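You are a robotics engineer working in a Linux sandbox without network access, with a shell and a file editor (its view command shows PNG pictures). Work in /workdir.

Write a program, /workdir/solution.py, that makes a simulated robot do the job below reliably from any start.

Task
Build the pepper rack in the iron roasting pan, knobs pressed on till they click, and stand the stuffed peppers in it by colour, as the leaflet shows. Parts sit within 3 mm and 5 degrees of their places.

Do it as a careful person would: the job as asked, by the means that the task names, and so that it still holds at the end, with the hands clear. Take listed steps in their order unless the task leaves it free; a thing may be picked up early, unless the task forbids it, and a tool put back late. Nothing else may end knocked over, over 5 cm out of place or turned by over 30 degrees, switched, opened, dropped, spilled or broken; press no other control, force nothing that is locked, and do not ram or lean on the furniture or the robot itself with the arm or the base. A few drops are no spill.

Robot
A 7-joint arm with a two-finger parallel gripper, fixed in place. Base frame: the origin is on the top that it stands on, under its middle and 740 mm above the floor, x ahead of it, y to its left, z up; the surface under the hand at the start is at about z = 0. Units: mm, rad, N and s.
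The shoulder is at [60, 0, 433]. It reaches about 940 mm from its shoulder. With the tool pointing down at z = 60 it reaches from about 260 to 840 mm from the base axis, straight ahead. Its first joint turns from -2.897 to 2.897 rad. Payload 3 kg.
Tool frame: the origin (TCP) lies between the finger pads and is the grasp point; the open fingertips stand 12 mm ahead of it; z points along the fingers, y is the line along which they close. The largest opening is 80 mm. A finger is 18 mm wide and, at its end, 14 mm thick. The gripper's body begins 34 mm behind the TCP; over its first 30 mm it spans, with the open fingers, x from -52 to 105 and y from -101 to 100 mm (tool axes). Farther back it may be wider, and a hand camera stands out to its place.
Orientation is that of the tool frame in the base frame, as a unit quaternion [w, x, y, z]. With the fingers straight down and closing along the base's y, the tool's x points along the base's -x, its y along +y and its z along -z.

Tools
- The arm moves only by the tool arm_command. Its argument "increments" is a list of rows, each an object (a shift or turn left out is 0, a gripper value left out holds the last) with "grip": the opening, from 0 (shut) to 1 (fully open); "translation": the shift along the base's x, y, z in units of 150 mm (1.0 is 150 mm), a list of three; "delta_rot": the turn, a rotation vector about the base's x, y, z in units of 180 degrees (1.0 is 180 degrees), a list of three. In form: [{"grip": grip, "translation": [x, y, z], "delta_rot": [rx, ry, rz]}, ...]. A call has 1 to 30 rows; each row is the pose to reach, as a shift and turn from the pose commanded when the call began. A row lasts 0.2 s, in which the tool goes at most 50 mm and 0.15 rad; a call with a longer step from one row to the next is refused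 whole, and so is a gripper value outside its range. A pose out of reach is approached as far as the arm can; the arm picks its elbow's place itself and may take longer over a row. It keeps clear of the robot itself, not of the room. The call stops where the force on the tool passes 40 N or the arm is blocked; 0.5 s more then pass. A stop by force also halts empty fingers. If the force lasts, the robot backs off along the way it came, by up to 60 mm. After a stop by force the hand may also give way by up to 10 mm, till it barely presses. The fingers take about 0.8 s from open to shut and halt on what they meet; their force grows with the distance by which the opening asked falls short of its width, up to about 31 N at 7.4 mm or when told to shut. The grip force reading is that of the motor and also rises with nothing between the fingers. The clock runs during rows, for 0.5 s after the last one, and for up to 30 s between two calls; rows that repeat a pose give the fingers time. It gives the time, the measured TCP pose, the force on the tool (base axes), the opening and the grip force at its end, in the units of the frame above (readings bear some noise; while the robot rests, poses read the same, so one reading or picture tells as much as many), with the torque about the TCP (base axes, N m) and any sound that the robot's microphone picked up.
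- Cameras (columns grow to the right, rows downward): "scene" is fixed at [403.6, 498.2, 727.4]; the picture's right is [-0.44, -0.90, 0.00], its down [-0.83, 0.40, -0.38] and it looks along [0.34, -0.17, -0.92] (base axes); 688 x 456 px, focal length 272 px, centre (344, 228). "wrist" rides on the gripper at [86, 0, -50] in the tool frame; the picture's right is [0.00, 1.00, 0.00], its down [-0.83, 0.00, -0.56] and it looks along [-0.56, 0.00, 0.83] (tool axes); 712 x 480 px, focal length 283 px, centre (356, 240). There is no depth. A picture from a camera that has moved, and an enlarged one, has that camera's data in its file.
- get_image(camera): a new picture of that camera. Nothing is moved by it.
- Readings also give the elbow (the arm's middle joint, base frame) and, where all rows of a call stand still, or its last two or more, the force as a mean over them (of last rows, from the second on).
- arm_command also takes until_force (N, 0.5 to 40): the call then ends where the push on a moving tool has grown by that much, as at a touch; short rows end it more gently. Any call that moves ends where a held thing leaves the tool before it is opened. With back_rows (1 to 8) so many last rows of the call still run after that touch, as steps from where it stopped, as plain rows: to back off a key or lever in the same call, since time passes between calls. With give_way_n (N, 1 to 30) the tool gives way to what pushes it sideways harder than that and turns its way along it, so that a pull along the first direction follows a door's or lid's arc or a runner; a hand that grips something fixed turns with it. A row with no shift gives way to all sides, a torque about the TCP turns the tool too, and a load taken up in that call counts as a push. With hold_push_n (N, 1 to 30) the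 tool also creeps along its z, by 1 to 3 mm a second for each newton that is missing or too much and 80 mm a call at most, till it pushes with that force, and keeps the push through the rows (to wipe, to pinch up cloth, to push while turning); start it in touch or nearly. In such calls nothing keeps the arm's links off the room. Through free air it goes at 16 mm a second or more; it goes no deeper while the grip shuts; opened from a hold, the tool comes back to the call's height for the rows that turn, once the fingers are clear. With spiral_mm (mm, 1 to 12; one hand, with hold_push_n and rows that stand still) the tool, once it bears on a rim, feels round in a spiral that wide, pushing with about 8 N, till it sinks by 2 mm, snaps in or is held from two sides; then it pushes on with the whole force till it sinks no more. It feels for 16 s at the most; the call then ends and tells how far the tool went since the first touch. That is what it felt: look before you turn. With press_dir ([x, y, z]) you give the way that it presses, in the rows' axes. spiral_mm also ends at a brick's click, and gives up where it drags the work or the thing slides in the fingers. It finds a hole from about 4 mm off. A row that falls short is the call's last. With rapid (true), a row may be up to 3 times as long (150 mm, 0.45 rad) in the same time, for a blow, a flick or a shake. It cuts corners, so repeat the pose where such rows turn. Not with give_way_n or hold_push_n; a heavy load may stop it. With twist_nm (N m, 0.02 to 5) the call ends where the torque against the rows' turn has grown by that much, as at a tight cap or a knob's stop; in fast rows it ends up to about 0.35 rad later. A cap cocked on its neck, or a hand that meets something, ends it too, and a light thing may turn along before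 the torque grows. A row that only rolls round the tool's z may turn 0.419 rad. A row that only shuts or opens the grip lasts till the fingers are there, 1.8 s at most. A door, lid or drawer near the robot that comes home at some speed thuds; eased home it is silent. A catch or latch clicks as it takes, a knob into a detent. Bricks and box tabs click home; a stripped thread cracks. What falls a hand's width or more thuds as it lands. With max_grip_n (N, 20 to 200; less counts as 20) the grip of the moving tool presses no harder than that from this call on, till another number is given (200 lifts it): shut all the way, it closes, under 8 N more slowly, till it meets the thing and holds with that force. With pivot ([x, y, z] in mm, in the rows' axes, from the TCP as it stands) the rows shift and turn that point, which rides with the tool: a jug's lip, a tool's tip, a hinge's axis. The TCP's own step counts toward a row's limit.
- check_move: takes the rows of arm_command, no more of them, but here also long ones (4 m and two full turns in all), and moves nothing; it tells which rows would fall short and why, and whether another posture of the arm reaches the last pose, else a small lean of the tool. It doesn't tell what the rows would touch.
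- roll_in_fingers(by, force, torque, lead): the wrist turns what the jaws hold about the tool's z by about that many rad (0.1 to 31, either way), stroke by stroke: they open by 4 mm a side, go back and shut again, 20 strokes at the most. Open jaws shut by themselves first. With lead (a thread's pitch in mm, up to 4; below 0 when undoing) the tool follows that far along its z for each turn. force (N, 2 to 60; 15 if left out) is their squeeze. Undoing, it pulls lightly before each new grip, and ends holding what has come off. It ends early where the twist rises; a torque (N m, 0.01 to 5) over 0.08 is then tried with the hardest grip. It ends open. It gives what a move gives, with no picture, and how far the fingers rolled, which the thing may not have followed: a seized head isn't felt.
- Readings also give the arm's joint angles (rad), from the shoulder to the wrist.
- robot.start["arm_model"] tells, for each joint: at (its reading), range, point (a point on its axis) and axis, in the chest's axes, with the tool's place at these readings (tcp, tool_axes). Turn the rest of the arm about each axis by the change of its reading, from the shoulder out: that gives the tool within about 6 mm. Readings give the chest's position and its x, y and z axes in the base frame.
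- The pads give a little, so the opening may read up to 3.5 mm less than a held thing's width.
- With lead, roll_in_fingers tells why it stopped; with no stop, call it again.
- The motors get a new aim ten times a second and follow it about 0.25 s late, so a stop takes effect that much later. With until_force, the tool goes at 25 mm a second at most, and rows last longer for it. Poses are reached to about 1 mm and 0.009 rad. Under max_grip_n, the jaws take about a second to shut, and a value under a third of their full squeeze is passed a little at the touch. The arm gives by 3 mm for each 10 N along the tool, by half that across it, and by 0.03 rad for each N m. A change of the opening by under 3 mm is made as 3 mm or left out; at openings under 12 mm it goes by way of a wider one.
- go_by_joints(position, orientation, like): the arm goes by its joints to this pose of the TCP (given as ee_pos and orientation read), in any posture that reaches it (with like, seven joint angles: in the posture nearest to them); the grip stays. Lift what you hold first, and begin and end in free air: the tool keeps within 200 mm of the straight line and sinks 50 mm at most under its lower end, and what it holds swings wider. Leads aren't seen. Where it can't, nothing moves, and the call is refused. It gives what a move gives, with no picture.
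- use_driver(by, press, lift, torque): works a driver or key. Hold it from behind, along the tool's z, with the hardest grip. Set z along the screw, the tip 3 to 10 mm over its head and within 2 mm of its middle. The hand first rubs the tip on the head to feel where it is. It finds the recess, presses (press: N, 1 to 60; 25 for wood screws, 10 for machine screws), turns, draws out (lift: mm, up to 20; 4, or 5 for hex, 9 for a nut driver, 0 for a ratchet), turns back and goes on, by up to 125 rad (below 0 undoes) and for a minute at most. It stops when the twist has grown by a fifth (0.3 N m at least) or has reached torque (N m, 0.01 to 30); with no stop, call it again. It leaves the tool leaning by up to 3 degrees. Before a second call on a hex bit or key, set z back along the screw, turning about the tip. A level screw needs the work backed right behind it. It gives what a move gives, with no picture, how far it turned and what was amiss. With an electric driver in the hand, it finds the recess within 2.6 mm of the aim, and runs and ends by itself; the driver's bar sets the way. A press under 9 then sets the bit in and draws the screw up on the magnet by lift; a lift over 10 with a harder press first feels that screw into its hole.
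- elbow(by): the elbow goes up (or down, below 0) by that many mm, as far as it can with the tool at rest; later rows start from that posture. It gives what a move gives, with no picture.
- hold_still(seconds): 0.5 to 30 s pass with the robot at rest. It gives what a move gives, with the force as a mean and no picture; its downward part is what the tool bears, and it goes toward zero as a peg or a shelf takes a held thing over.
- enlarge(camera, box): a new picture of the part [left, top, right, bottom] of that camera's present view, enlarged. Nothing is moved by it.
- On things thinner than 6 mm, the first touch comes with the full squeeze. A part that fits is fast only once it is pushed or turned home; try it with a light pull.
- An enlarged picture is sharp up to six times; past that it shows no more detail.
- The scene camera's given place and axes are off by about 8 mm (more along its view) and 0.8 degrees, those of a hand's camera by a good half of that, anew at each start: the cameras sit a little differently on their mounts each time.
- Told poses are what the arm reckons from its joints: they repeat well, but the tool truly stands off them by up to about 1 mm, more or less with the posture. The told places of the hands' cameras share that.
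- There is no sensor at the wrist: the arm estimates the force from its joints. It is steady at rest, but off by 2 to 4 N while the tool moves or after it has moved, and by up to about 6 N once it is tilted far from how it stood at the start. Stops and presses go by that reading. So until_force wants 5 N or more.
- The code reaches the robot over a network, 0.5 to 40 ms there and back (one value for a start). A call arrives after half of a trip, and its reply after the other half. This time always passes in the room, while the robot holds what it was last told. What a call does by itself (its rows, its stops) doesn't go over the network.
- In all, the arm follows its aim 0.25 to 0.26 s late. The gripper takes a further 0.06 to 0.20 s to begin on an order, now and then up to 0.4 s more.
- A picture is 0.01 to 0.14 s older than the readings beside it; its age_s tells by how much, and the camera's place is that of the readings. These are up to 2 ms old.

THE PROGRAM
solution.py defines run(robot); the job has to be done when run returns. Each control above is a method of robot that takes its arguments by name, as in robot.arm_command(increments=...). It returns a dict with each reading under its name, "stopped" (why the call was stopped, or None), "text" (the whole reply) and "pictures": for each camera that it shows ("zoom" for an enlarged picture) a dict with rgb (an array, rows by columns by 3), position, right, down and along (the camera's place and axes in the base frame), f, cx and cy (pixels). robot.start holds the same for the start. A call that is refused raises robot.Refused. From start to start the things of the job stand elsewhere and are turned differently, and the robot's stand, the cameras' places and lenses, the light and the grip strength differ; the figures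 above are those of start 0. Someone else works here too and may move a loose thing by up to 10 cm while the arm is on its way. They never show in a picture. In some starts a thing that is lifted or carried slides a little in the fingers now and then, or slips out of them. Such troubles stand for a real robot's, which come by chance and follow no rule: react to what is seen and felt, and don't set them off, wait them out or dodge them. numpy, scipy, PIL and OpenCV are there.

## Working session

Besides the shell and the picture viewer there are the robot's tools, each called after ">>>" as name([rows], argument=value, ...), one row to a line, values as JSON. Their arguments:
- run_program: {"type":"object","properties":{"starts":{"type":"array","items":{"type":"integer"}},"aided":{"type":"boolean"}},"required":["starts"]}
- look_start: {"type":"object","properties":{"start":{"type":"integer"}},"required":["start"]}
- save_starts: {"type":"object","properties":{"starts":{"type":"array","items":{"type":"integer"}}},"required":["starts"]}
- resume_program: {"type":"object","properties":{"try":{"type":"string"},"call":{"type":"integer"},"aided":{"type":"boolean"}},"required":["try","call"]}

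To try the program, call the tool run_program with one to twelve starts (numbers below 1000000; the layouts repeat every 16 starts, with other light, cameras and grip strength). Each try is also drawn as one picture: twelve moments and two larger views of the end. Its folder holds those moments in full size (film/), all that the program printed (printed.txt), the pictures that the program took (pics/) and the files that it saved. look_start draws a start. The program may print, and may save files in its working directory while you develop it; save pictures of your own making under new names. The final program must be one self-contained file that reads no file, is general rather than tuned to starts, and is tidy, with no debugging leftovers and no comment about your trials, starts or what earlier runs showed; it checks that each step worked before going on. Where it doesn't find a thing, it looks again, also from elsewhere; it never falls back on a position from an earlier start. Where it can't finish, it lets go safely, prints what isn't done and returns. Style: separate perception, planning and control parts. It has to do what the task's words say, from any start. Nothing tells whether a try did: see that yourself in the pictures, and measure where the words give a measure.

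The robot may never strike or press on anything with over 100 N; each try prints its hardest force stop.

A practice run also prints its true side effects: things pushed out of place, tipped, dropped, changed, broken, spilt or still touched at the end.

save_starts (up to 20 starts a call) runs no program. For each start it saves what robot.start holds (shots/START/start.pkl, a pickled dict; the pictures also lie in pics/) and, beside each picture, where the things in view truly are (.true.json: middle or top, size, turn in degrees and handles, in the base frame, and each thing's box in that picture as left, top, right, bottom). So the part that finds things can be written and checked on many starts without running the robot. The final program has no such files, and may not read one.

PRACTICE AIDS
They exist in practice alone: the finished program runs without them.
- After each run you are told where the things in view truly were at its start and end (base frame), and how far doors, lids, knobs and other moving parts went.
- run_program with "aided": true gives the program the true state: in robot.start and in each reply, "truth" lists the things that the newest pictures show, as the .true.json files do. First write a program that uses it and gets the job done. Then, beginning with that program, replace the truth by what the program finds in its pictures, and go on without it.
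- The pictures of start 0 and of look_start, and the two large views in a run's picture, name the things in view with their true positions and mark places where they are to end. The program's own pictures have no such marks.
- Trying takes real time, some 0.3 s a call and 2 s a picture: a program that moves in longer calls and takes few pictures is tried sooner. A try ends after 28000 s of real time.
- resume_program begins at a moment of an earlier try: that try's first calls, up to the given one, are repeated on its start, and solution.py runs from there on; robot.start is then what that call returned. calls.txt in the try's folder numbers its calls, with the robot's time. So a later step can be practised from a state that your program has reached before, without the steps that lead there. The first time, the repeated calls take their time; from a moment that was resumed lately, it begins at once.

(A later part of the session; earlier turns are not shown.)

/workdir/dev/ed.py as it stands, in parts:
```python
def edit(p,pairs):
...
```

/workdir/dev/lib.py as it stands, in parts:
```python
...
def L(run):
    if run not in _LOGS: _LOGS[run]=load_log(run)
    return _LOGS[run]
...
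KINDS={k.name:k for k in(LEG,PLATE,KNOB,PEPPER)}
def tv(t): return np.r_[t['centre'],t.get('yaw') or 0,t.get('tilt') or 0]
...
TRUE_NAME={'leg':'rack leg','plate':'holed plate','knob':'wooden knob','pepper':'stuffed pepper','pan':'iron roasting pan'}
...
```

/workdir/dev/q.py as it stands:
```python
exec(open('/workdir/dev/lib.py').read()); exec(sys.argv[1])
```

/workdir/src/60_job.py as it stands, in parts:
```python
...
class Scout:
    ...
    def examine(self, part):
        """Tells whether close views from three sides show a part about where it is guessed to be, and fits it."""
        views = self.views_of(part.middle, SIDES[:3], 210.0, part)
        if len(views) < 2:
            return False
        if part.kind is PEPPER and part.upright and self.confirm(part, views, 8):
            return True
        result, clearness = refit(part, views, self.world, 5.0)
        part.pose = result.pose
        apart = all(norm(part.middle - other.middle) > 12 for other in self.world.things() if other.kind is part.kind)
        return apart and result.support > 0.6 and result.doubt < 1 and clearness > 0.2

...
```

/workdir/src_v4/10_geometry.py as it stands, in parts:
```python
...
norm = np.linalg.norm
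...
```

```bash
cd /workdir && cat dev/lib.py; for f in hooks spy cfg drop chk p1 s1; do echo "--- $f"; cat dev/$f.py; done; ls runs | tr '\n' ' ' | cut -c1-3000
```

```text
import glob,pickle,json,os,time,sys
import numpy as np
for _f in sorted(glob.glob('/workdir/src/*.py')): exec(compile(open(_f).read(),_f,'exec'))
np.set_printoptions(suppress=True,linewidth=200,precision=2)
def draw(view,items,size=None):
    im=view.rgb[:,:,::-1].copy(); im[view.mask==0]=(im[view.mask==0]*0.6+[60,0,60]).astype(np.uint8)
    for edges,pose in items:
        for e in edges:
            P,_=e.trace(pose,view)
            for u in view.project(transform(pose,P)):
                if abs(u).max()<3000: cv2.circle(im,tuple((u*16).astype(int).tolist()),12,(255,255,0),-1,cv2.LINE_AA,4)
    return im if size is None else cv2.resize(im,size,interpolation=cv2.INTER_AREA)
def sheet(ims,cols,out='/workdir/m0.png'):
    ims=[cv2.resize(i,ims[0].shape[1::-1]) for i in ims]
    while len(ims)%cols: ims.append(0*ims[0])
    cv2.imwrite(out,np.vstack([np.hstack(ims[i:i+cols]) for i in range(0,len(ims),cols)]))
def label(im,t): cv2.putText(im,str(t),(3,16),0,0.55,(255,0,255),2); return im
def xyt(T): return np.r_[T[:3,3],np.degrees(yaw_of(T))].round(1)
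def load_log(run):
    run="/workdir/runs/"+run
    log=pickle.load(open(run+'/log.pkl','rb')); files=sorted((f for f in glob.glob(run+'/pics/*.png')),key=lambda f:int(os.path.basename(f).split('_')[0]))
    files=[f for f in files if not os.path.basename(f).startswith('000_')]
    k=0
    for i,(n,kw,r) in enumerate(log):
        for c,p in (r.get('pictures') or {}).items():
            if i==0: p['file']=f'{run}/pics/000_{c}.png'
            else: p['file']=files[k]; k+=1
    return log
def with_rgb(r):
    r=dict(r)
    if r.get('pictures'): r['pictures']={c:dict(p,rgb=cv2.imread(p['file'])[:,:,::-1].copy()) for c,p in r['pictures'].items()}
    return r
class EndOfLog(BaseException): pass
class Replay:
    """feeds a logged run back to the program"""
    class Refused(Exception): pass
    def __init__(s,run,stop=None):
        s.log=load_log(run); s.i=0; s.start=with_rgb(s.log[0][2]); s.stop=stop or len(s.log)
    def __getattr__(s,name):
        def call(**kw):
            s.i+=1
            if s.i>=min(s.stop,len(s.log)): raise EndOfLog
            n,k,r=s.log[s.i]
            if n!=name: raise EndOfLog(f'diverged at {s.i}: {name} for {n}')
            if 'refused' in r: raise s.Refused(r['refused'])
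            return with_rgb(r)
        return call
def pics(run,idx,cols=3,size=(534,360),out='/workdir/m0.png'):
    log=load_log(run); ims=[]
    for i in idx:
        for p in (log[i][2].get('pictures') or {}).values(): ims.append(label(cv2.resize(cv2.imread(p['file']),size,interpolation=cv2.INTER_AREA),i))
    sheet(ims,cols,out)
def calls(run,a=0,b=None):
    for i,(n,kw,r) in list(enumerate(load_log(run)))[a:b]:
        if n in('get_image','enlarge'): print(i,n); continue
        o={k:v for k,v in kw.items() if k not in('increments','position','orientation','like')}
        print(i,n[:8],len(kw.get('increments',[])),o or '',r.get('time_s'),r.get('ee_pos'),r.get('wrist_force'),r.get('gripper_width'),r.get('heard') or '',(r.get('stopped') or r.get('refused') or '')[:150],[k for k in r if k.startswith('out of')] or '', r['text'][:120] if n=='check_move' else '')
_LOGS={}
def L(run):
    if run not in _LOGS: _LOGS[run]=load_log(run)
    return _LOGS[run]
def last_reading(run,i):
    return next(r for n,k,r in L(run)[i::-1] if 'ee_pos' in r)
def told_mount(run):
    s=L(run)[0][2]; tool=frame(s['ee_pos'],Rotation.from_matrix(np.transpose(s['arm_model']['tool_axes'])).as_rotvec())
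    return inverse(tool)@camera_pose(s['pictures']['wrist'])
def view_at(run,i,mount):
    p=list(with_rgb(L(run)[i][2])['pictures'].values())[0]; r=last_reading(run,i)
    tool=camera_pose(p)@inverse(told_mount(run)); tool[:3,3]=r['ee_pos']
    return View(p,Camera(mount),tool).without([transform(tool,box_corners(*s)) for s in finger_spans(r['gripper_width'])])
def dev_of(run): return pickle.load(open(f'/workdir/runs/{run}/dev.pkl','rb'))
KINDS={k.name:k for k in(LEG,PLATE,KNOB,PEPPER)}
def tv(t): return np.r_[t['centre'],t.get('yaw') or 0,t.get('tilt') or 0]
def truth_at(run,i,name=''):
    return [(t['name'],tv(t).tolist()) for t in (L(run)[i][2].get('truth') or []) if name in t['name']]
def truth_moves(run,name='',limit=25):
    """places of things that were not seen before"""
    seen={}; n=0
    for i,(c,k,r) in enumerate(L(run)):
        for t in r.get('truth') or []:
            p=tv(t); old=seen.setdefault(t['name'],[])
            if name in t['name'] and all(norm(p[:3]-o[:3])>3 or abs(p[4]-o[4])>3 for o in old):
                old.append(p)
                if i>0 and n<limit: n+=1; print(' ',i,t['name'],p)
TRUE_NAME={'leg':'rack leg','plate':'holed plate','knob':'wooden knob','pepper':'stuffed pepper','pan':'iron roasting pan'}
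CENTRE_Z={'leg':30,'plate':6.5,'knob':16,'pepper':35,'pan':10}
def pose_of(r):
    w,x,y,z=r['orientation']; return frame(r['ee_pos'],Rotation.from_quat([x,y,z,w]).as_rotvec())
def carries(run):
    """for each spell in which something is held: rows of (call, part centre in a level frame at the TCP, yaw from heading, tilt)"""
    out=[]; cur=None
    for i,(n,k,r) in enumerate(L(run)):
        if 'ee_pos' not in r: continue
        if r['finger_force']>8 and r['gripper_width']>3:
            T=pose_of(r); ts=[t for t in r.get('truth') or [] if t['name'] in list(TRUE_NAME.values())[:4]]
            if not ts: continue
            t=min(ts,key=lambda t:norm(tv(t)[:3]-T[:3,3]+[0,0,15])); p=tv(t)
            if norm(p[:3]-T[:3,3])>45: continue
            h=tool_angles(T)[0]; loc=transform(inverse(level(*T[:3,3],h)),p[:3])
            if cur is None: cur=(t['name'],[]); out.append(cur)
            cur[1].append(np.r_[i,loc,np.degrees(wrap(np.radians(p[3])-h)),p[4],r['gripper_width']])
        elif r['finger_force']<4 or r['gripper_width']<3: cur=None
    return [(n,np.array(a)) for n,a in out]
def slides(run,lim=1.9):
    for n,a in carries(run):
        d=a[:,1:]-a[0,1:]; d[:,3]=(d[:,3]+90)%180-90
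        if n in('stuffed pepper','wooden knob'): d[:,3]=0
        big=(np.abs(d[:,:3]).max(1)>lim+0.5)|(np.abs(d[:,3:5]).max(1)>lim+0.2)
        if big.any(): j=big.argmax(); print(' ',run,n,'calls',int(a[0,0]),int(a[j-1,0]),int(a[j,0]),int(a[-1,0]),'first',d[j].round(1),'last',d[-1].round(1))
RUNS=['014_start0','016_start1','016_start2','014_start3','014_start5','016_start22','015_start7','016_start24','009_start9','014_start10','016_start11','016_start12','009_start13','015_start14','014_start15']
def image_calls(run): return [i for i,(n,k,r) in enumerate(L(run)) if n=='get_image' and 'wrist' in r['pictures']]
def views_from(run,idx,cam):
    vs=[view_at(run,i,cam.mount) for i in idx]
    for v in vs: v.camera=cam
    return vs
def calibrated(run):
    """camera, scan views, close views and a world with pan and plate, from a logged survey (cached)"""
    f=f'/workdir/dev/cal_{run}.pkl'; cam=Camera(told_mount(run)); idx=image_calls(run)
    vs=views_from(run,idx[:8],cam); cs=views_from(run,idx[8:13],cam) if run[:3]>'013' else []; w=World()
    if not os.path.exists(f):
        lm=PAN.least_merit; PAN.least_merit=.3
        (pan,r),=find(PAN,vs,w,(250,0),620,mount_freedom=MOUNT_ERROR); cam.mount=cam.mount@r.mount_error; w.set_pan(pan); PAN.least_merit=lm
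        (plate,r),=find(PLATE,vs,w,(250,0),620,mount_freedom=MOUNT_ERROR); cam.mount=cam.mount@r.mount_error
        r,c=locate(plate,cs+vs,w,9,MOUNT_ERROR); cam.mount=cam.mount@r.mount_error
        pickle.dump((cam.mount,locate(pan,vs,w,6)[0].pose,r.pose),open(f,'wb'))
    cam.mount,a,b=pickle.load(open(f,'rb')); w=World(); w.set_pan(Thing(PAN,a)); w.add(Thing(PLATE,b))
    return cam,vs,cs,w
def pmap(f,items):
    from multiprocessing import Pool
    with Pool(2) as p:
        for o in p.imap(f,items): print(o,flush=True)
def thaw(d):
    """a World from the plain data that the hooks dump"""
    w=World(); w.set_pan(Thing(PAN,d['pan'])); w.leaflet=Thing(LEAFLET,d['leaflet']); w.board=d['board']
    for n,p in d['homes']: w.add(Thing(KINDS[n],p))
    w.holders.append(BOARD.under(w.board)); seats=[s for st in w.steps for s in st]
    w.loose=[Thing(KINDS[n],p,c) for n,p,c in d['loose']]; w.lost=[Thing(KINDS[n],p,c) for n,p,c in d['lost']]
    for i in d['built']: w.built[seats[i]]=Thing(seats[i].kind,seats[i].pose,seats[i].colour)
    return w
def worlds(run): return pickle.load(open(f'/workdir/runs/{run}/worlds.pkl','rb'))
def world_at(run,i=10**9):
    d=[d for d in worlds(run) if d['call']<=i][-1]; w=thaw(d); return w,Planner(L(run)[0][2],w),d['mount']
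--- hooks

# ---- practice only: prints the measures behind each decision
DEV = []
def _r(a, n=1): return np.round(a, n).tolist()
_locate = locate
_in_find = [0]
def locate(thing, views, world, slack=4.0, mount_freedom=FIXED):
    r, c = _locate(thing, views, world, slack, mount_freedom)
    if _in_find[0]: _in_find.append((round(float(r.support), 2), round(float(c), 2), *r.pose[:2, 3].round().astype(int).tolist()))
    else: print(" see", thing.name, "sup %.2f clear %.2f doubt %.2f" % (r.support, c, r.doubt), _r((r.pose - thing.pose)[:2, 3]), _r(np.degrees(wrap(yaw_of(r.pose) - yaw_of(thing.pose)))))
    return r, c
_rp = recognise_pan
_fit = fit
def recognise_pan(views, world, slack):
    global fit
    got = []
    def fit(*a, **k):
        r = _fit(*a, **k); got.append("%.2f/%.2f/%.0f" % (r.support, r.doubt, r.evidence)); return r
    try: pose = _rp(views, world, slack)
    finally: fit = _fit
    print(" pan", len(views), *got, "NO" if pose is None else "kept" if pose is world.pan.pose else (_r((pose - world.pan.pose)[:2, 3]), _r(np.degrees(wrap(yaw_of(pose) - yaw_of(world.pan.pose))))))
    return pose
_find = find
def find(kind, views, world, centre, radius, count=1, *a, **k):
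    _in_find[:] = [1]
    try: found = _find(kind, views, world, centre, radius, count, *a, **k)
    finally: _in_find[0] = 0
    print("find", kind.name, len(found), "of", count, [(t.colour or "")[:1] + str(t.pose[:3, 3].round().astype(int).tolist()) for t, _ in found], "|", _in_find[1:count + 4])
    return found
_fih = fit_in_hand
def fit_in_hand(hold, view):
    r = _fih(hold, view); tool = view.carrier
    pivot = level(*tool[:3, 3], tool_angles(tool)[0]); ch = inverse(pivot) @ r.pose @ inverse(tool @ hold.taken) @ pivot
    print(" hand", hold.part.name, "sup %.2f doubt %.2f" % (r.support, r.doubt), _r(ch[:3, 3]), _r(np.degrees(turn_between(np.eye(4), ch))))
    DEV.append((len(LOG) - 1, hold.part.kind.name, hold.taken, view.camera.mount, hold.grasp.play, tool, r.pose))
    return r
def _d(kind, T): return f"{transform(T, kind.middle).round().astype(int).tolist()} az{np.degrees(np.arctan2(T[1,2],T[0,2])):.0f} tilt{np.degrees(tilt_of(T)):.0f}"
_refit = refit
_in_ff = [0]
def refit(part, views, world, slack):
    r, c = _refit(part, views, world, slack)
    if _in_ff[0]: _in_ff.append(f"{r.support:.2f}/{c:.2f}{_d(part.kind, r.pose)}")
    else: print(" refit", part.name, "sup %.2f clear %.2f doubt %.2f ev %.0f" % (r.support, c, r.doubt, r.evidence), _d(part.kind, r.pose), len(views))
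    return r, c
_ff = find_fallen
def find_fallen(part, views, world, centre, radius, ceiling):
    _in_ff[:] = [1]
    try: found = _ff(part, views, world, centre, radius, ceiling)
    finally: _in_ff[0] = 0
    print("fallen", part.name, radius, len(found), " ".join(_in_ff[1:4]))
    return found
_take = Job.take
def _take2(self, t):
    g = t.grasp
    print("TAKE", t.part.name, round(t.cost, 1), _r(np.degrees(polar(t.pick)[3:6]), 0), _r(np.degrees(polar(t.place)[3:5]), 0), _r(g.tool[:3, 3]), "" if g in t.part.kind.grasps else f"phi{np.degrees(tool_angles(g.tool)[1]):.0f} slant{g.slant is not None} to {_d(t.part.kind, t.spot.pose)}", self.arm.reading["time_s"])
    _take(self, t)
Job.take = _take2
_let = Job.let_go
def _let2(self, spot, final):
    print(" seated", _r((self.arm.pose - self.placing(spot))[:3, 3]), self.arm.sounds, final)
    _let(self, spot, final)
Job.let_go = _let2
WORLDS = []
_advance = Job.advance
def _advance2(self, seats):
    w = self.world; every = [s for st in w.steps for s in st]; f = lambda ts: [(t.kind.name, t.pose, t.colour) for t in ts]
    WORLDS.append(dict(call=len(LOG) - 1, pan=w.pan.pose, leaflet=w.leaflet.pose, board=w.board, homes=[(s.kind.name, s.pose) for s in w.homes],
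                       loose=f(w.loose), lost=f(w.lost), built=[every.index(s) for s in w.built], mount=self.scout.eyes.camera.mount))
    return _advance(self, seats)
Job.advance = _advance2
_run0 = run
def run(robot):
    try: _run0(robot)
    finally:
        robot.get_image(camera="scene"); _pk.dump(DEV, open("dev.pkl", "wb")); _pk.dump(WORLDS, open("worlds.pkl", "wb"))
--- spy


# ---- practice only: logs every call and hides the truth from the program
import pickle as _pk, traceback as _tb, time as _tm
_real_run = run
LOG = []
class _Spy:
    def __init__(s, robot):
        s._r = robot; s.Refused = robot.Refused
        s.start = {k: v for k, v in robot.start.items() if k != "truth"}
        s._keep("start", {}, robot.start)
    def _keep(s, name, kw, r):
        r = dict(r)
        if r.get("pictures"):
            r["pictures"] = {c: {k: v for k, v in dict(p).items() if k != "rgb"} for c, p in r["pictures"].items()}
        LOG.append((name, kw, r))
    def __getattr__(s, name):
        def call(**kw):
            try: r = getattr(s._r, name)(**kw)
            except s.Refused as e:
                LOG.append((name, kw, {"refused": str(e)})); raise
            s._keep(name, kw, r)
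            return {k: v for k, v in r.items() if k != "truth"}
        return call
def run(robot):
    import sys, io, contextlib
    class Tee(io.TextIOBase):
        def write(s, t):
            if t.strip() and (not LINES or LINES[-1].endswith("\n")): LINES.append(f"[{len(LOG)-1}] ")
            LINES.append(t); return len(t)
    LINES = []
    t0 = _tm.process_time()
    try:
        with contextlib.redirect_stdout(Tee()):
            _real_run(_Spy(robot))
    except SystemExit: pass
    except Exception:
        LINES.append(_tb.format_exc())
    finally:
        _pk.dump(LOG, open("log.pkl", "wb"))
        text = "".join(LINES); open("out.txt", "w").write(text)
        print("cpu", round(_tm.process_time() - t0), "calls", len(LOG), "|".join(l[:70] for l in text.splitlines() if "etback" in l or "Giving" in l or "Error" in l or "is built" in l)[-300:])
--- cfg
SEED = 2
SPANS = [(0, 2), (2, 3), (3, 5)]
UNTIL = 6
--- drop

# ---- practice only: lets parts fall on purpose
_deliver = Job.deliver
_plan = {}
def _deliver2(self, wished, seats):
    arm, hold = self.arm, self.world.hold
    if not _plan:
        rng = _plan["rng"] = np.random.default_rng(int(abs(arm.robot.start["ee_pos"][0] * 1000)) + SEED)
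        _plan["when"] = {int(rng.integers(*span)) for span in SPANS}
    rng, n = _plan["rng"], len(self.world.built)
    if wished is not None and n in _plan["when"]:
        _plan["when"].remove(n)
        goal = raised(self.planner.placings(hold, wished)[0], hold.part.kind.hover)
        route = next(self.planner.routes(arm.aim, goal, arm.opening, self.mover.load))
        k = 0 if rng.random() < 0.65 else int(rng.integers(0, len(route) * 2 // 3 + 1))
        if k: arm.follow(route[:k])
        way = np.r_[rng.normal(size=2), 0]; way *= rng.uniform(3, 12) / norm(way)
        print("DROP", hold.part.name, k, "of", len(route), _r(arm.aim[:3, 3], 0))
        rows = np.array([frame(way * s + (0, 0, -2 * abs(s))) @ arm.aim for s in (1, 2, 1, 0)])
        arm.command(rows, min(80, hold.grasp.width + 8) if hold.part.kind is not PLATE else 80)
        arm.grip(hold.grasp.opening)
        raise Setback("dropped on purpose")
    return _deliver(self, wished, seats)
_adv3 = Job.advance
def _adv4(self, seats):
    if len(self.world.built) >= UNTIL: print("Setback: test is built."); raise SystemExit
    return _adv3(self, seats)
Job.advance = _adv4
Job.deliver = _deliver2
--- chk
exec(open('/workdir/dev/lib.py').read())
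def final(run):
    log=L(run); last={}
    T=[r['truth'] for n,k,r in log[-14:] if r.get('truth')]
    pan=next(tv(t) for ts in T[::-1] for t in ts if 'roasting' in t['name']); P=level(*pan[:2],0,np.radians(pan[3]))
    out={}
    for ts in T:
        for t in ts:
            p=tv(t); q=transform(inverse(P),p[:3])
            for name,seats,z in (('stuffed pepper',ALL_HOLES,40),('wooden knob',[(-114,0),(114,0)],64),('rack leg',[(-114,0),(114,0)],35),('holed plate',[(0,0)],51.5)):
                if t['name']==name:
                    s=min(seats,key=lambda s:norm(q[:2]-s)); out[name,s]=(norm(q[:2]-s),q[2]-z,p[4])
    s=''
    for name in ('holed plate','wooden knob','stuffed pepper'):
        a=np.array([v for (n,_),v in out.items() if n==name]); s+=f' | {name[-6:]} n{len(a)} xy {a[:,0].max():.1f} z {a[:,1].min():.1f}..{a[:,1].max():.1f} tilt {a[:,2].max():.0f}' if len(a) else ' | none'
    return run+s
if __name__=='__main__':
    for run in sorted(os.path.basename(p) for p in glob.glob(f'/workdir/runs/{sys.argv[1]}_*')):
        print(final(run)); slides(run,2.5)
--- p1
exec(open('/workdir/dev/lib.py').read())
import re
rows=[]
for run in sorted(os.path.basename(p) for p in glob.glob(f'/workdir/runs/{sys.argv[1]}_*')):
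    lines=open(f'/workdir/runs/{run}/out.txt').read().splitlines(); log=L(run)
    fin=[t for n,k,r in log[-14:] for t in r.get('truth') or []]
    peps=np.array([tv(t) for t in fin if t['name']=='stuffed pepper']); 
    plate=[tv(t) for t in fin if t['name']=='holed plate'][-1]
    W=worlds(run)[-1]; 
    for j,l in enumerate(lines):
        if 'seated' in l and j+2<len(lines) and 'pepper sup' in lines[j+2]:
            i=int(re.match(r'\[(\d+)\]',l).group(1)); T=pose_of(last_reading(run,i)); h,le,_=tool_angles(T)
            off=np.array(eval(re.search(r'(\[[-\d., ]+\]) \S+$',lines[j+2]).group(1)))
            seat=np.array(eval(re.search(r'seated (\[.*?\])',l).group(1)))
            hand=next(x for x in lines[j::-1] if ' hand ' in x); hv=np.array(eval(re.search(r'(\[[-\d., ]+\]) \[',hand).group(1)))
            R=level(yaw=-h)[:2,:2]
            p=min(peps,key=lambda p:norm(p[:2]-T[:2,3])); P=level(*plate[:2],0,yaw_of(W['pan'])); q=transform(inverse(P),p[:3])[:2]; s=min(ALL_HOLES,key=lambda s:norm(q-s))
            e=R@P[:2,:2]@(q-s)
            rows.append(np.r_[np.degrees(le),R@off,e,R@seat[:2],seat[2],hv,norm(T[:2,3]),np.degrees(polar(T)[3]),int(run.split('start')[1])])
a=np.array(rows); print(len(a)); print('lean, seen xy, true xy, tool at seat xyz, in-hand xyz')
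for lo,hi in((-5,5),(-15,-5),(-28,-15),(-50,-28)):
    m=(a[:,0]>lo)&(a[:,0]<=hi); print(lo,hi,m.sum(),a[m].mean(0)[1:11],'sd',a[m].std(0)[1:11])
print('seen',np.percentile(np.hypot(a[:,1],a[:,2]),[50,90,99,100]),'true',np.percentile(np.hypot(a[:,3],a[:,4]),[50,90,99,100]))
print(np.corrcoef(a[:,[1,3,5,8]].T).round(2)); print(np.corrcoef(a[:,[2,4,6,9]].T).round(2))
print(a[np.hypot(a[:,1],a[:,2])>1.7].round(1))
m=np.abs(a[:,10])<3
for k,nm in((1,'x'),(2,'y')):
    X=np.c_[a[m][:,[k+4,k+7]],np.ones(m.sum())]
    for col in (k,k+2):
        c=np.linalg.lstsq(X,a[m,col],rcond=None)[0]; print(nm,col,'coef tool,hand,const',c,'sd',a[m,col].std().round(2),'res',(a[m,col]-X@c).std().round(2),'no-hand',(a[m,col]+a[m,k+7]).std().round(2),(a[m,col]+a[m,k+7]).mean().round(2))
print('z outliers',a[~m][:,[0,7,10,13]])
--- s1
exec(open('/workdir/dev/lib.py').read())
for d in sorted(glob.glob('runs/0*_*')):
    r=os.path.basename(d)
    if r[:3]<sys.argv[1] or not os.path.exists(d+'/log.pkl'): continue
    log=pickle.load(open(d+'/log.pkl','rb')); grips=0; out=[]; held=False
    for i,(n,k,x) in enumerate(log):
        if 'ee_pos' not in x: continue
        h=x['finger_force']>8 and x['gripper_width']>3
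        if h and not held: grips+=1; z0=np.array(x['ee_pos']); t0=x['time_s']; w0=x['gripper_width']
        held=h
        if 'left the tool' in (x.get('stopped') or ''): out.append(f"call {i} grip#{grips} w{w0} moved {(np.array(x['ee_pos'])-z0).round()} dt {x['time_s']-t0:.1f} t {x['time_s']}")
    print(r,grips,'; '.join(out)) if out else print(r,grips,end=' | ')
002_start0 003_start0 004_start0 005_start4 006_start4 007_start0 007_start10 007_start15 008_start0 009_start0 009_start10 009_start13 009_start6 009_start8 009_start9 010_start15 011_start15 012_start15 013_start15 014_start0 014_start1 014_start10 014_start15 014_start3 014_start5 015_start1 015_start11 015_start12 015_start14 015_start2 015_start22 015_start24 015_start7 016_start1 016_start11 016_start12 016_start2 016_start22 016_start24 017_start1 017_start11 017_start12 017_start13 017_start4 017_start6 017_start8 017_start9 018_start1 018_start11 018_start12 018_start2 018_start8 019_start13 019_start18 019_start2 019_start4 019_start6 019_start9 020_start0 020_start1 020_start10 020_start11 020_start3 020_start7 021_start100 021_start101 021_start102 021_start103 021_start104 021_start105 021_start106 021_start107 021_start96 021_start97 021_start98 021_start99 022_start108 022_start109 022_start110 022_start111 022_start113 022_start114 022_start115 022_start117 022_start122 022_start123 
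```

```bash
cd /workdir && OMP_NUM_THREADS=1 python dev/s1.py 009 | tr '|' '\n' | grep call | cut -c1-200; grep -h " refit " runs/02[0-2]_*/out.txt | sed 's/^\[[0-9]*\] *//' | awk '{print}' | sort -k2,2 -k10,10n | cut -c1-110 | awk '{n=$2; if ($3=="pepper") n="pepper"; print}' > /tmp/refits.txt; wc -l /tmp/refits.txt; grep -c leg /tmp/refits.txt
```

```text
 015_start11 3 call 105 grip#3 w7.7 moved [-1. -0. 70.] dt 2.4 t 126.4
 017_start1 2 call 64 grip#1 w7.3 moved [-0.  1. 70.] dt 2.3 t 88.2
017_start11 2 call 58 grip#1 w7.7 moved [56. 26. 69.] dt 3.3 t 78.7
017_start12 1 call 364 grip#1 w7.3 moved [268.  75. 126.] dt 269.0 t 353.7
 017_start8 6 call 165 grip#5 w26.4 moved [204. -10.  84.] dt 6.5 t 184.4
 018_start2 3 call 428 grip#3 w68.6 moved [-170.  491.  114.] dt 524.1 t 704.7
 020_start1 4 call 134 grip#3 w7.3 moved [ 0.  0. 69.] dt 2.4 t 164.2
 022_start115 12 call 187 grip#4 w7.5 moved [-0.  0. 70.] dt 2.5 t 238.2
218 /tmp/refits.txt
142
```

```bash
cd /workdir && cat dev/t12.py; cat > dev/r1.py <<'EOF'
exec(open('/workdir/dev/lib.py').read())
import re
rows=[]
for d in sorted(glob.glob('runs/0*_*')):
    r=os.path.basename(d)
    if r[:3]<'017' or not os.path.exists(d+'/out.txt'): continue
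    for l in open(d+'/out.txt'):
        m=re.match(r'\[(\d+)\]\s+refit (.*?) sup (\S+) clear (\S+) doubt (\S+) ev (\S+) (\[.*?\]) az(\S+) tilt(\S+) (\d)',l)
        if not m: continue
        i=int(m[1]); kind=m[2].split()[-1]; p=np.array(eval(m[7]))
        ts=[tv(t) for j in range(max(0,i-8),i+1) for t in (L(r)[j][2].get('truth') or []) if t['name']==TRUE_NAME[kind]]
        e=min([norm(t[:3]-p) for t in ts],default=999)
        rows.append((kind,e<9,float(m[3]),float(m[4]),float(m[5]),float(m[6]),int(m[10]),float(m[9]),round(e),r,i))
for kind in KINDS:
    for ok in (True,False):
        a=[x for x in rows if x[0]==kind and x[1]==ok]
        if not a: continue
        v=np.array([(x[2],x[3],x[4],x[5]/x[6]) for x in a])
        print(kind,ok,len(a),'sup',np.percentile(v[:,0],[0,10,50,100]),'clear',np.percentile(v[:,1],[0,10,50,100]),'ev/view',np.percentile(v[:,3],[0,10,50,90,100]))
        for x in (sorted(a,key=lambda x:x[5]/x[6])[:4] if ok else sorted(a,key=lambda x:-x[5]/x[6])[:8]): print('    ',x[2:])
EOF
OMP_NUM_THREADS=1 python dev/r1.py | cut -c1-170
```

```text
exec(open('/workdir/dev/lib.py').read())
def why(pl,w,part,grasps,top=14):
    obs=w.obstacles(part); rows=[]
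    names={id(TABLE):'table',**{id(b):'stand%d'%i for i,b in enumerate(STAND)},**{id(b):'holder%d'%i for i,b in enumerate(w.holders)}}
    obs=[TABLE]+STAND+w.holders; lab=[names[id(b)] for b in obs]
    for t in w.things(part):
        for j,b in enumerate(t.blocks()): obs.append(b); lab.append(t.kind.name+str(j))
    for g in grasps:
        for T in part.pose@part.kind.turns@g.tool:
            p=polar(T)
            if abs(p[4])>1.75 or abs(p[5])>0.9: continue
            F=transform(T,np.concatenate([Block(*s).surface(7) for s in finger_spans(g.opening)])); H=transform(T,pl.hand)
            f=np.array([b.distance(F).min() for b in obs]); h=np.array([b.distance(H).min() for b in obs])
            st=[pl.strain(raised(T,z)[None],obs)[0] for z in (0,70)]
            rows.append((min(f.min()-1,h.min()-6),f'g{g.tool[:3,3].round()} w{g.width} head/lean/roll {np.degrees(p[3:]).round()} fing {f.min():.1f} {lab[f.argmin()]} hand {h.min():.1f} {lab[h.argmin()]} strain {np.round(st,1)}'))
    for r in sorted(rows,key=lambda r:-r[0])[:top]: print('  ',r[1])
if __name__=='__main__':
    for run in sys.argv[1:]:
        w,pl,m=world_at(run); part=next(p for p in w.loose if not p.upright)
        print(run,part.middle.round(),np.degrees(tilt_of(part.pose)).round(),'picks',len(pl.picks(part,part.pose,part.kind.fallen.grasps)),'rescues',len(pl.rescues(part,w.open_seats())),xyt(w.leaflet.pose))
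        why(pl,w,part,part.kind.fallen.grasps)
leg True 114 sup [0.7  0.78 0.84 0.94] clear [0.69 0.87 0.89 0.92] ev/view [54.33 65.43 72.67 79.67 92.  ]
     (0.74, 0.91, 0.2, 163.0, 3, 0.0, 1, '020_start7', 119)
     (0.75, 0.88, 0.16, 170.0, 3, 0.0, 2, '019_start6', 103)
     (0.7, 0.69, 0.1, 181.0, 3, 114.0, 1, '020_start1', 160)
     (0.78, 0.89, 0.11, 181.0, 3, 0.0, 0, '021_start99', 112)
leg False 45 sup [0.25 0.47 0.58 0.8 ] clear [-0.38  0.04  0.49  0.66] ev/view [-16.     5.    16.    19.2   22.33]
     (0.8, -0.38, 0.29, 67.0, 3, 179.0, 27, '022_start114', 115)
     (0.77, 0.04, 0.39, 63.0, 3, 172.0, 55, '022_start115', 88)
     (0.71, 0.48, 0.29, 61.0, 3, 67.0, 270, '022_start110', 137)
     (0.58, 0.52, 0.31, 59.0, 3, 112.0, 257, '022_start110', 769)
     (0.5, 0.0, 0.19, 58.0, 3, 21.0, 13, '020_start11', 307)
     (0.77, 0.51, 0.66, 57.0, 3, 101.0, 253, '022_start110', 329)
     (0.79, 0.53, 0.9, 57.0, 3, 98.0, 253, '022_start110', 496)
     (0.75, 0.58, 0.9, 57.0, 3, 90.0, 251, '022_start110', 631)
plate True 39 sup [0.98 1.   1.   1.  ] clear [0.86 0.9  0.92 0.92] ev/view [180.67 197.87 199.33 201.07 203.33]
     (0.98, 0.86, 0.14, 542.0, 3, 10.0, 0, '022_start117', 194)
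     (1.0, 0.89, 0.14, 583.0, 3, 0.0, 1, '022_start122', 177)
     (0.99, 0.92, 0.18, 591.0, 3, 0.0, 0, '019_start2', 255)
     (0.99, 0.92, 0.17, 592.0, 3, 0.0, 0, '021_start106', 135)
plate False 3 sup [0. 0. 0. 0.] clear [0. 0. 0. 0.] ev/view [0. 0. 0. 0. 0.]
     (0.0, 0.0, 20.0, 0.0, 3, 20.0, 160, '018_start2', 296)
     (0.0, 0.0, 20.0, 0.0, 3, 43.0, 158, '018_start2', 305)
     (0.0, 0.0, 20.0, 0.0, 3, 42.0, 165, '018_start2', 538)
knob True 8 sup [0.93 0.94 0.97 1.  ] clear [0.74 0.78 0.82 0.86] ev/view [44.   46.57 49.   58.57 63.  ]
     (0.93, 0.79, 0.19, 132.0, 3, 0.0, 1, '022_start123', 328)
     (0.97, 0.86, 0.18, 143.0, 3, 0.0, 1, '022_start109', 310)
     (0.99, 0.83, 0.17, 146.0, 3, 0.0, 1, '022_start108', 269)
     (0.99, 0.82, 0.16, 147.0, 3, 0.0, 1, '020_start10', 418)
knob False 37 sup [0.33 0.53 0.68 1.  ] clear [-0.13  0.02  0.32  0.87] ev/view [-11.67   0.87  17.33  61.4   64.67]
     (0.97, 0.84, 0.27, 194.0, 3, 85.0, 105, '018_start2', 75)
     (0.97, 0.84, 0.17, 193.0, 3, 88.0, 105, '019_start18', 84)
     (0.96, 0.87, 0.16, 190.0, 3, 88.0, 105, '021_start98', 82)
     (0.94, 0.84, 0.33, 186.0, 3, 84.0, 105, '019_start2', 74)
     (0.92, 0.86, 0.17, 183.0, 3, 85.0, 181, '022_start113', 272)
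     (0.92, 0.84, 0.26, 181.0, 3, 88.0, 105, '022_start114', 76)
     (1.0, 0.67, 0.09, 162.0, 3, 0.0, 82, '022_start122', 252)
     (0.99, 0.76, 0.22, 146.0, 3, 0.0, 313, '020_start7', 288)
pepper True 2 sup [0.69 0.7  0.74 0.8 ] clear [0.84 0.85 0.88 0.91] ev/view [68.67 69.53 73.   76.47 77.33]
     (0.8, 0.84, 0.2, 206.0, 3, 82.0, 2, '020_start7', 422)
     (0.69, 0.91, 0.17, 232.0, 3, 0.0, 3, '020_start10', 788)
pepper False 2 sup [0.66 0.67 0.72 0.78] clear [0.26 0.27 0.32 0.37] ev/view [11.67 15.47 30.67 45.87 49.67]
     (0.78, 0.26, 0.21, 149.0, 3, 170.0, 18, '020_start7', 453)
     (0.66, 0.37, 0.21, 35.0, 3, 157.0, 55, '020_start10', 766)
```

```bash
cd /workdir && cat >> dev/r1.py <<'EOF'
print('knob false')
for x in sorted([x for x in rows if x[0]=='knob' and not x[1]],key=lambda x:-x[5]/x[6])[8:26]: print('    ',x[2:])
EOF
OMP_NUM_THREADS=1 python dev/r1.py | cut -c1-170 | tail -19; OMP_NUM_THREADS=1 python dev/t12.py 022_start111 | cut -c1-200; grep -v "see\|  pan" runs/022_start111/out.txt | cut -c1-170 | head -30
```

```text
knob false
     (0.99, 0.82, 0.16, 146.0, 3, 0.0, 177, '021_start98', 211)
     (0.98, 0.82, 0.16, 146.0, 3, 0.0, 157, '022_start113', 305)
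     (0.98, 0.8, 0.17, 146.0, 3, 0.0, 176, '022_start114', 338)
     (0.97, 0.8, 0.2, 143.0, 3, 0.0, 138, '019_start2', 290)
     (0.97, 0.78, 0.18, 143.0, 3, 0.0, 159, '022_start114', 398)
     (0.97, 0.83, 0.17, 142.0, 3, 0.0, 142, '021_start107', 216)
     (0.96, 0.82, 0.17, 142.0, 3, 0.0, 67, '022_start117', 298)
     (0.88, 0.73, 0.17, 115.0, 3, 13.0, 100, '018_start8', 137)
     (0.79, 0.8, 0.22, 103.0, 3, 0.0, 126, '019_start18', 326)
     (0.61, 0.32, 0.31, 56.0, 3, 165.0, 165, '020_start0', 691)
     (0.63, 0.33, 0.27, 52.0, 3, 0.0, 163, '020_start0', 495)
     (0.68, 0.09, 0.42, 49.0, 3, 98.0, 78, '020_start0', 473)
     (0.57, 0.3, 0.27, 48.0, 3, 17.0, 166, '020_start0', 427)
     (0.6, 0.21, 0.29, 47.0, 3, 166.0, 146, '020_start0', 418)
     (0.58, 0.3, 0.24, 42.0, 3, 17.0, 403, '020_start0', 343)
     (0.57, 0.0, 0.21, 42.0, 3, 17.0, 166, '020_start0', 558)
     (0.6, 0.0, 0.4, 40.0, 3, 20.0, 165, '020_start0', 810)
     (0.55, 0.2, 0.58, 37.0, 3, 20.0, 191, '020_start0', 436)
022_start111 [214.  20.  16.] 79.0 picks 0 rescues 0 [475.6 241.4   0.  -85.7]
   g[13. 38. 22.] w40 head/lean/roll [ -8. -30.   3.] fing -7.8 holder3 hand 10.8 plate1 strain [0.  0.9]
   g[ 9. 38. 19.] w40 head/lean/roll [173.  -0. -20.] fing -8.0 holder3 hand -0.2 holder2 strain [inf inf]
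   g[12. 38. 20.] w40 head/lean/roll [172.  -0. -11.] fing -8.0 holder3 hand 18.6 holder2 strain [inf inf]
   g[12. 20. 20.] w40 head/lean/roll [172.  -0. -11.] fing -8.1 holder3 hand 18.5 holder2 strain [inf inf]
   g[13. 38. 22.] w40 head/lean/roll [172.  25.  -3.] fing -8.1 holder3 hand -0.8 plate0 strain [1.  1.3]
   g[13. 38. 22.] w40 head/lean/roll [ -8. -42.   3.] fing -8.2 holder3 hand -0.3 plate0 strain [0. 0.]
   g[11. 38. 22.] w40 head/lean/roll [172.  15.  -3.] fing -8.3 holder3 hand 16.8 plate0 strain [ 1. inf]
   g[11. 38. 22.] w40 head/lean/roll [ -8. -15.   3.] fing -8.3 holder3 hand 10.2 stand0 strain [1.  1.5]
   g[11. 38. 18.] w40 head/lean/roll [173.  15. -20.] fing -8.3 holder3 hand -1.7 holder2 strain [inf inf]
   g[11. 38. 18.] w40 head/lean/roll [ -7. -15.  20.] fing -8.3 holder3 hand -1.7 holder2 strain [0.1 1. ]
   g[12. 38. 20.] w40 head/lean/roll [172. -15. -11.] fing -8.7 holder3 hand -3.1 stand1 strain [inf inf]
   g[ 11. -20.  18.] w40 head/lean/roll [170.  15. -20.] fing -8.7 holder3 hand -1.9 holder2 strain [inf inf]
   g[11. 38. 22.] w40 head/lean/roll [172. -15.  -3.] fing -8.8 holder3 hand -3.5 stand1 strain [inf inf]
   g[11. 20. 18.] w40 head/lean/roll [172.  -0. -20.] fing -8.8 holder3 hand 2.1 holder2 strain [inf inf]
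[16] find pan 1 of 1 ['[263, 177, 0]'] | [(0.94, 0.96, 263, 177), (0.47, 0.38, 294, 517), (0.63, 0.68, 268, 224), (0.73, 0.5, 262, 147)]
[16] find plate 1 of 1 ['[366, -129, 22]'] | [(0.99, 0.92, 366, -129), (0.67, 0.72, 322, -104), (0.74, 0.65, 365, -79), (0.77, 0.67, 367, -179)]
[16] find leaflet 1 of 1 ['[476, 241, 0]'] | [(1.0, 0.5, 476, 241), (0.17, 0.55, -12, 227), (0.52, 0.53, 464, 393), (0.22, 0.55, 370, 390)]
[33] find leg 2 of 2 ['[216, -96, 8]', '[215, -27, 8]'] | [(1.0, 0.9, 216, -96), (1.0, 0.87, 215, -27), (0.68, 0.75, 202, -97), (0.76, 0.75, 154, -28), (0.63, 0.66, 194, 
[33] find knob 2 of 2 ['[245, -170, 8]', '[186, -221, 8]'] | [(0.99, 0.8, 245, -170), (0.88, 0.79, 186, -221), (0.3, 0.5, 203, -210)]
[37] find pepper 11 of 11 ['g[285, 436, 5]', 'r[285, 492, 5]', 'r[341, 436, 5]', 'g[229, 381, 5]', 'r[285, 381, 5]', 'g[229, 492, 5]', 'y[229, 437, 5]', 'y[341, 381, 5]',
[40] find pepper 11 of 11 ['g[229, 381, 5]', 'r[341, 437, 5]', 'g[341, 549, 5]', 'r[229, 549, 5]', 'g[285, 437, 5]', 'y[341, 381, 5]', 'g[229, 493, 5]', 'r[285, 493, 5]',
[46] TAKE leg 6.9 [18.0, -30.0, 0.0] [-70.0, -30.0] [0.0, 0.0, 56.0]  62.6
[59]  hand leg sup 0.82 doubt 0.18 [-0.0, -0.6, -3.7] [-0.0, -0.0, -2.7]
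[64]  seated [-0.1, 0.1, 0.1] [] True
[76]  refit leg sup 0.81 clear 0.89 doubt 0.15 ev 191 [263, 292, 35] az0 tilt0 3
[80] TAKE leg 3.5 [11.0, -42.0, 0.0] [-17.0, -42.0] [0.0, 0.0, 43.0]  98.0
[88] DROP leg 0 of 4 [215.0, -27.0, 121.0]
[90] Setback: dropped on purpose.
[105] find leg 0 of 2 [] | [(0.31, 0.48, 298, -45), (0.49, 0.34, 220, -81), (0.3, 0.38, 207, 95), (0.29, 0.4, 298, -30), (0.28, 0.38, 198, -79)]
[105] fallen leg 140 5 0.75/0.91[214, 20, 17] az84 tilt80 0.75/0.91[214, 20, 17] az84 tilt80 0.75/0.91[214, 20, 17] az84 tilt80
[115]  refit leg sup 0.77 clear 0.90 doubt 0.12 ev 228 [215, 19, 17] az83 tilt78 3
[115] Setback: no way was found to move a leg.
[129] find leg 0 of 2 [] | [(0.41, 0.44, 348, 1), (0.43, 0.22, 224, 28), (0.2, 0.45, 206, 108), (0.33, 0.35, 331, 1), (0.19, 0.39, 206, 129)]
[129] fallen leg 140 5 0.66/0.90[214, 20, 16] az83 tilt81 0.69/0.90[212, 0, 13] az-96 tilt99 0.67/0.90[215, 20, 16] az83 tilt81
[139]  refit leg sup 0.82 clear 0.91 doubt 0.17 ev 233 [215, 19, 18] az84 tilt78 3
[139] Setback: no way was found to move a leg.
[154] find leg 0 of 2 [] | [(0.19, 0.41, 206, 105), (0.18, 0.35, 206, 152), (0.17, 0.37, 206, 124), (0.24, 0.3, 322, 96), (0.23, 0.36, 296, -12)]
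[154] fallen leg 140 3 0.74/0.90[214, 20, 16] az83 tilt81 0.74/0.90[214, 20, 16] az83 tilt81 0.75/0.90[212, 0, 13] az-97 tilt99
[163]  refit leg sup 0.72 clear 0.90 doubt 0.12 ev 182 [214, 19, 17] az84 tilt79 3
[163] Setback: no way was found to move a leg.
[178] find leg 0 of 2 [] | [(0.44, 0.4, 218, -74), (0.45, 0.42, 235, -74), (0.25, 0.37, 187, -71), (0.33, 0.46, 206, 109), (0.38, 0.6, 298, -59)]
[178] fallen leg 140 5 0.69/0.90[214, 20, 17] az84 tilt80 0.67/0.90[214, 19, 19] az83 tilt97 0.46/0.50[183, 103, 29] az-3 tilt65
[188]  refit leg sup 0.80 clear 0.90 doubt 0.16 ev 238 [215, 20, 17] az84 tilt79 3
[188] Setback: no way was found to move a leg.
```

```bash
cd /workdir && OMP_NUM_THREADS=1 python dev/q.py "
pics('022_start111',[i for i in range(105,116) if L('022_start111')[i][2].get('pictures')],3)
print([ (i,n) for i,(n,k,r) in enumerate(L('022_start111')[100:116],100)])
print(truth_at('022_start111',115,'leg'))
"
```

```text
[(100, 'arm_command'), (101, 'get_image'), (102, 'check_move'), (103, 'arm_command'), (104, 'go_by_joints'), (105, 'get_image'), (106, 'check_move'), (107, 'arm_command'), (108, 'go_by_joints'), (109, 'enlarge'), (110, 'check_move'), (111, 'arm_command'), (112, 'enlarge'), (113, 'check_move'), (114, 'arm_command'), (115, 'enlarge')]
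[('rack leg', [215.0, 20.0, 18.0, -97.0, 79.0]), ('rack leg', [263.0, 293.0, 35.0, -89.0, 0.0])]
```

View /workdir/m0.png

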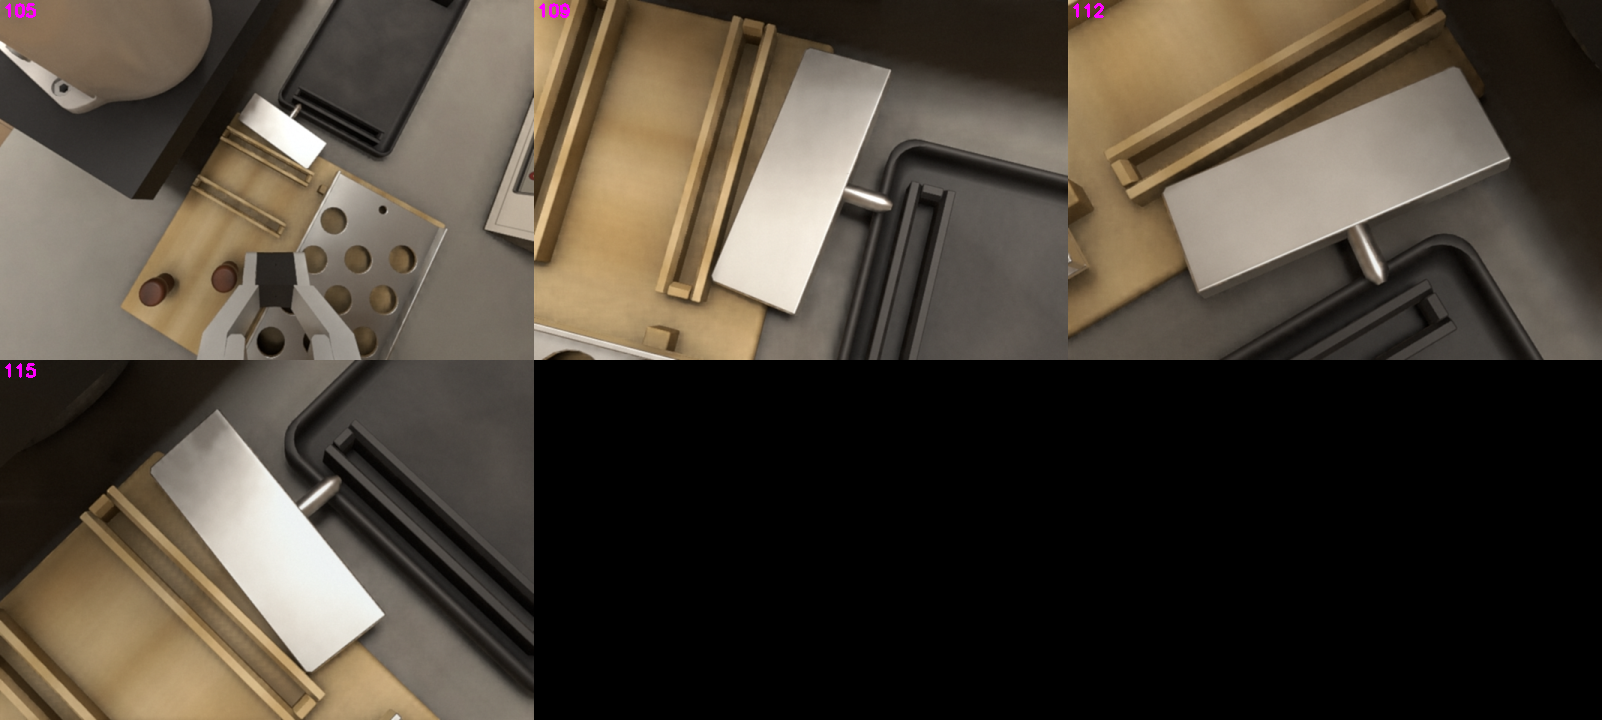

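```bash
cd /workdir && cp -r src src_v5 && python - <<'EOF'
exec(open('dev/ed.py').read())
edit('src/60_job.py',[("return apart and result.support > 0.6 and result.doubt < 1 and clearness > 0.2","return apart and result.support > 0.6 and result.evidence > 27 * len(views) and clearness > 0.2")])
EOF
./mk.sh dev/hooks.py dev/spy.py
```

```text
2070 solution.py
```

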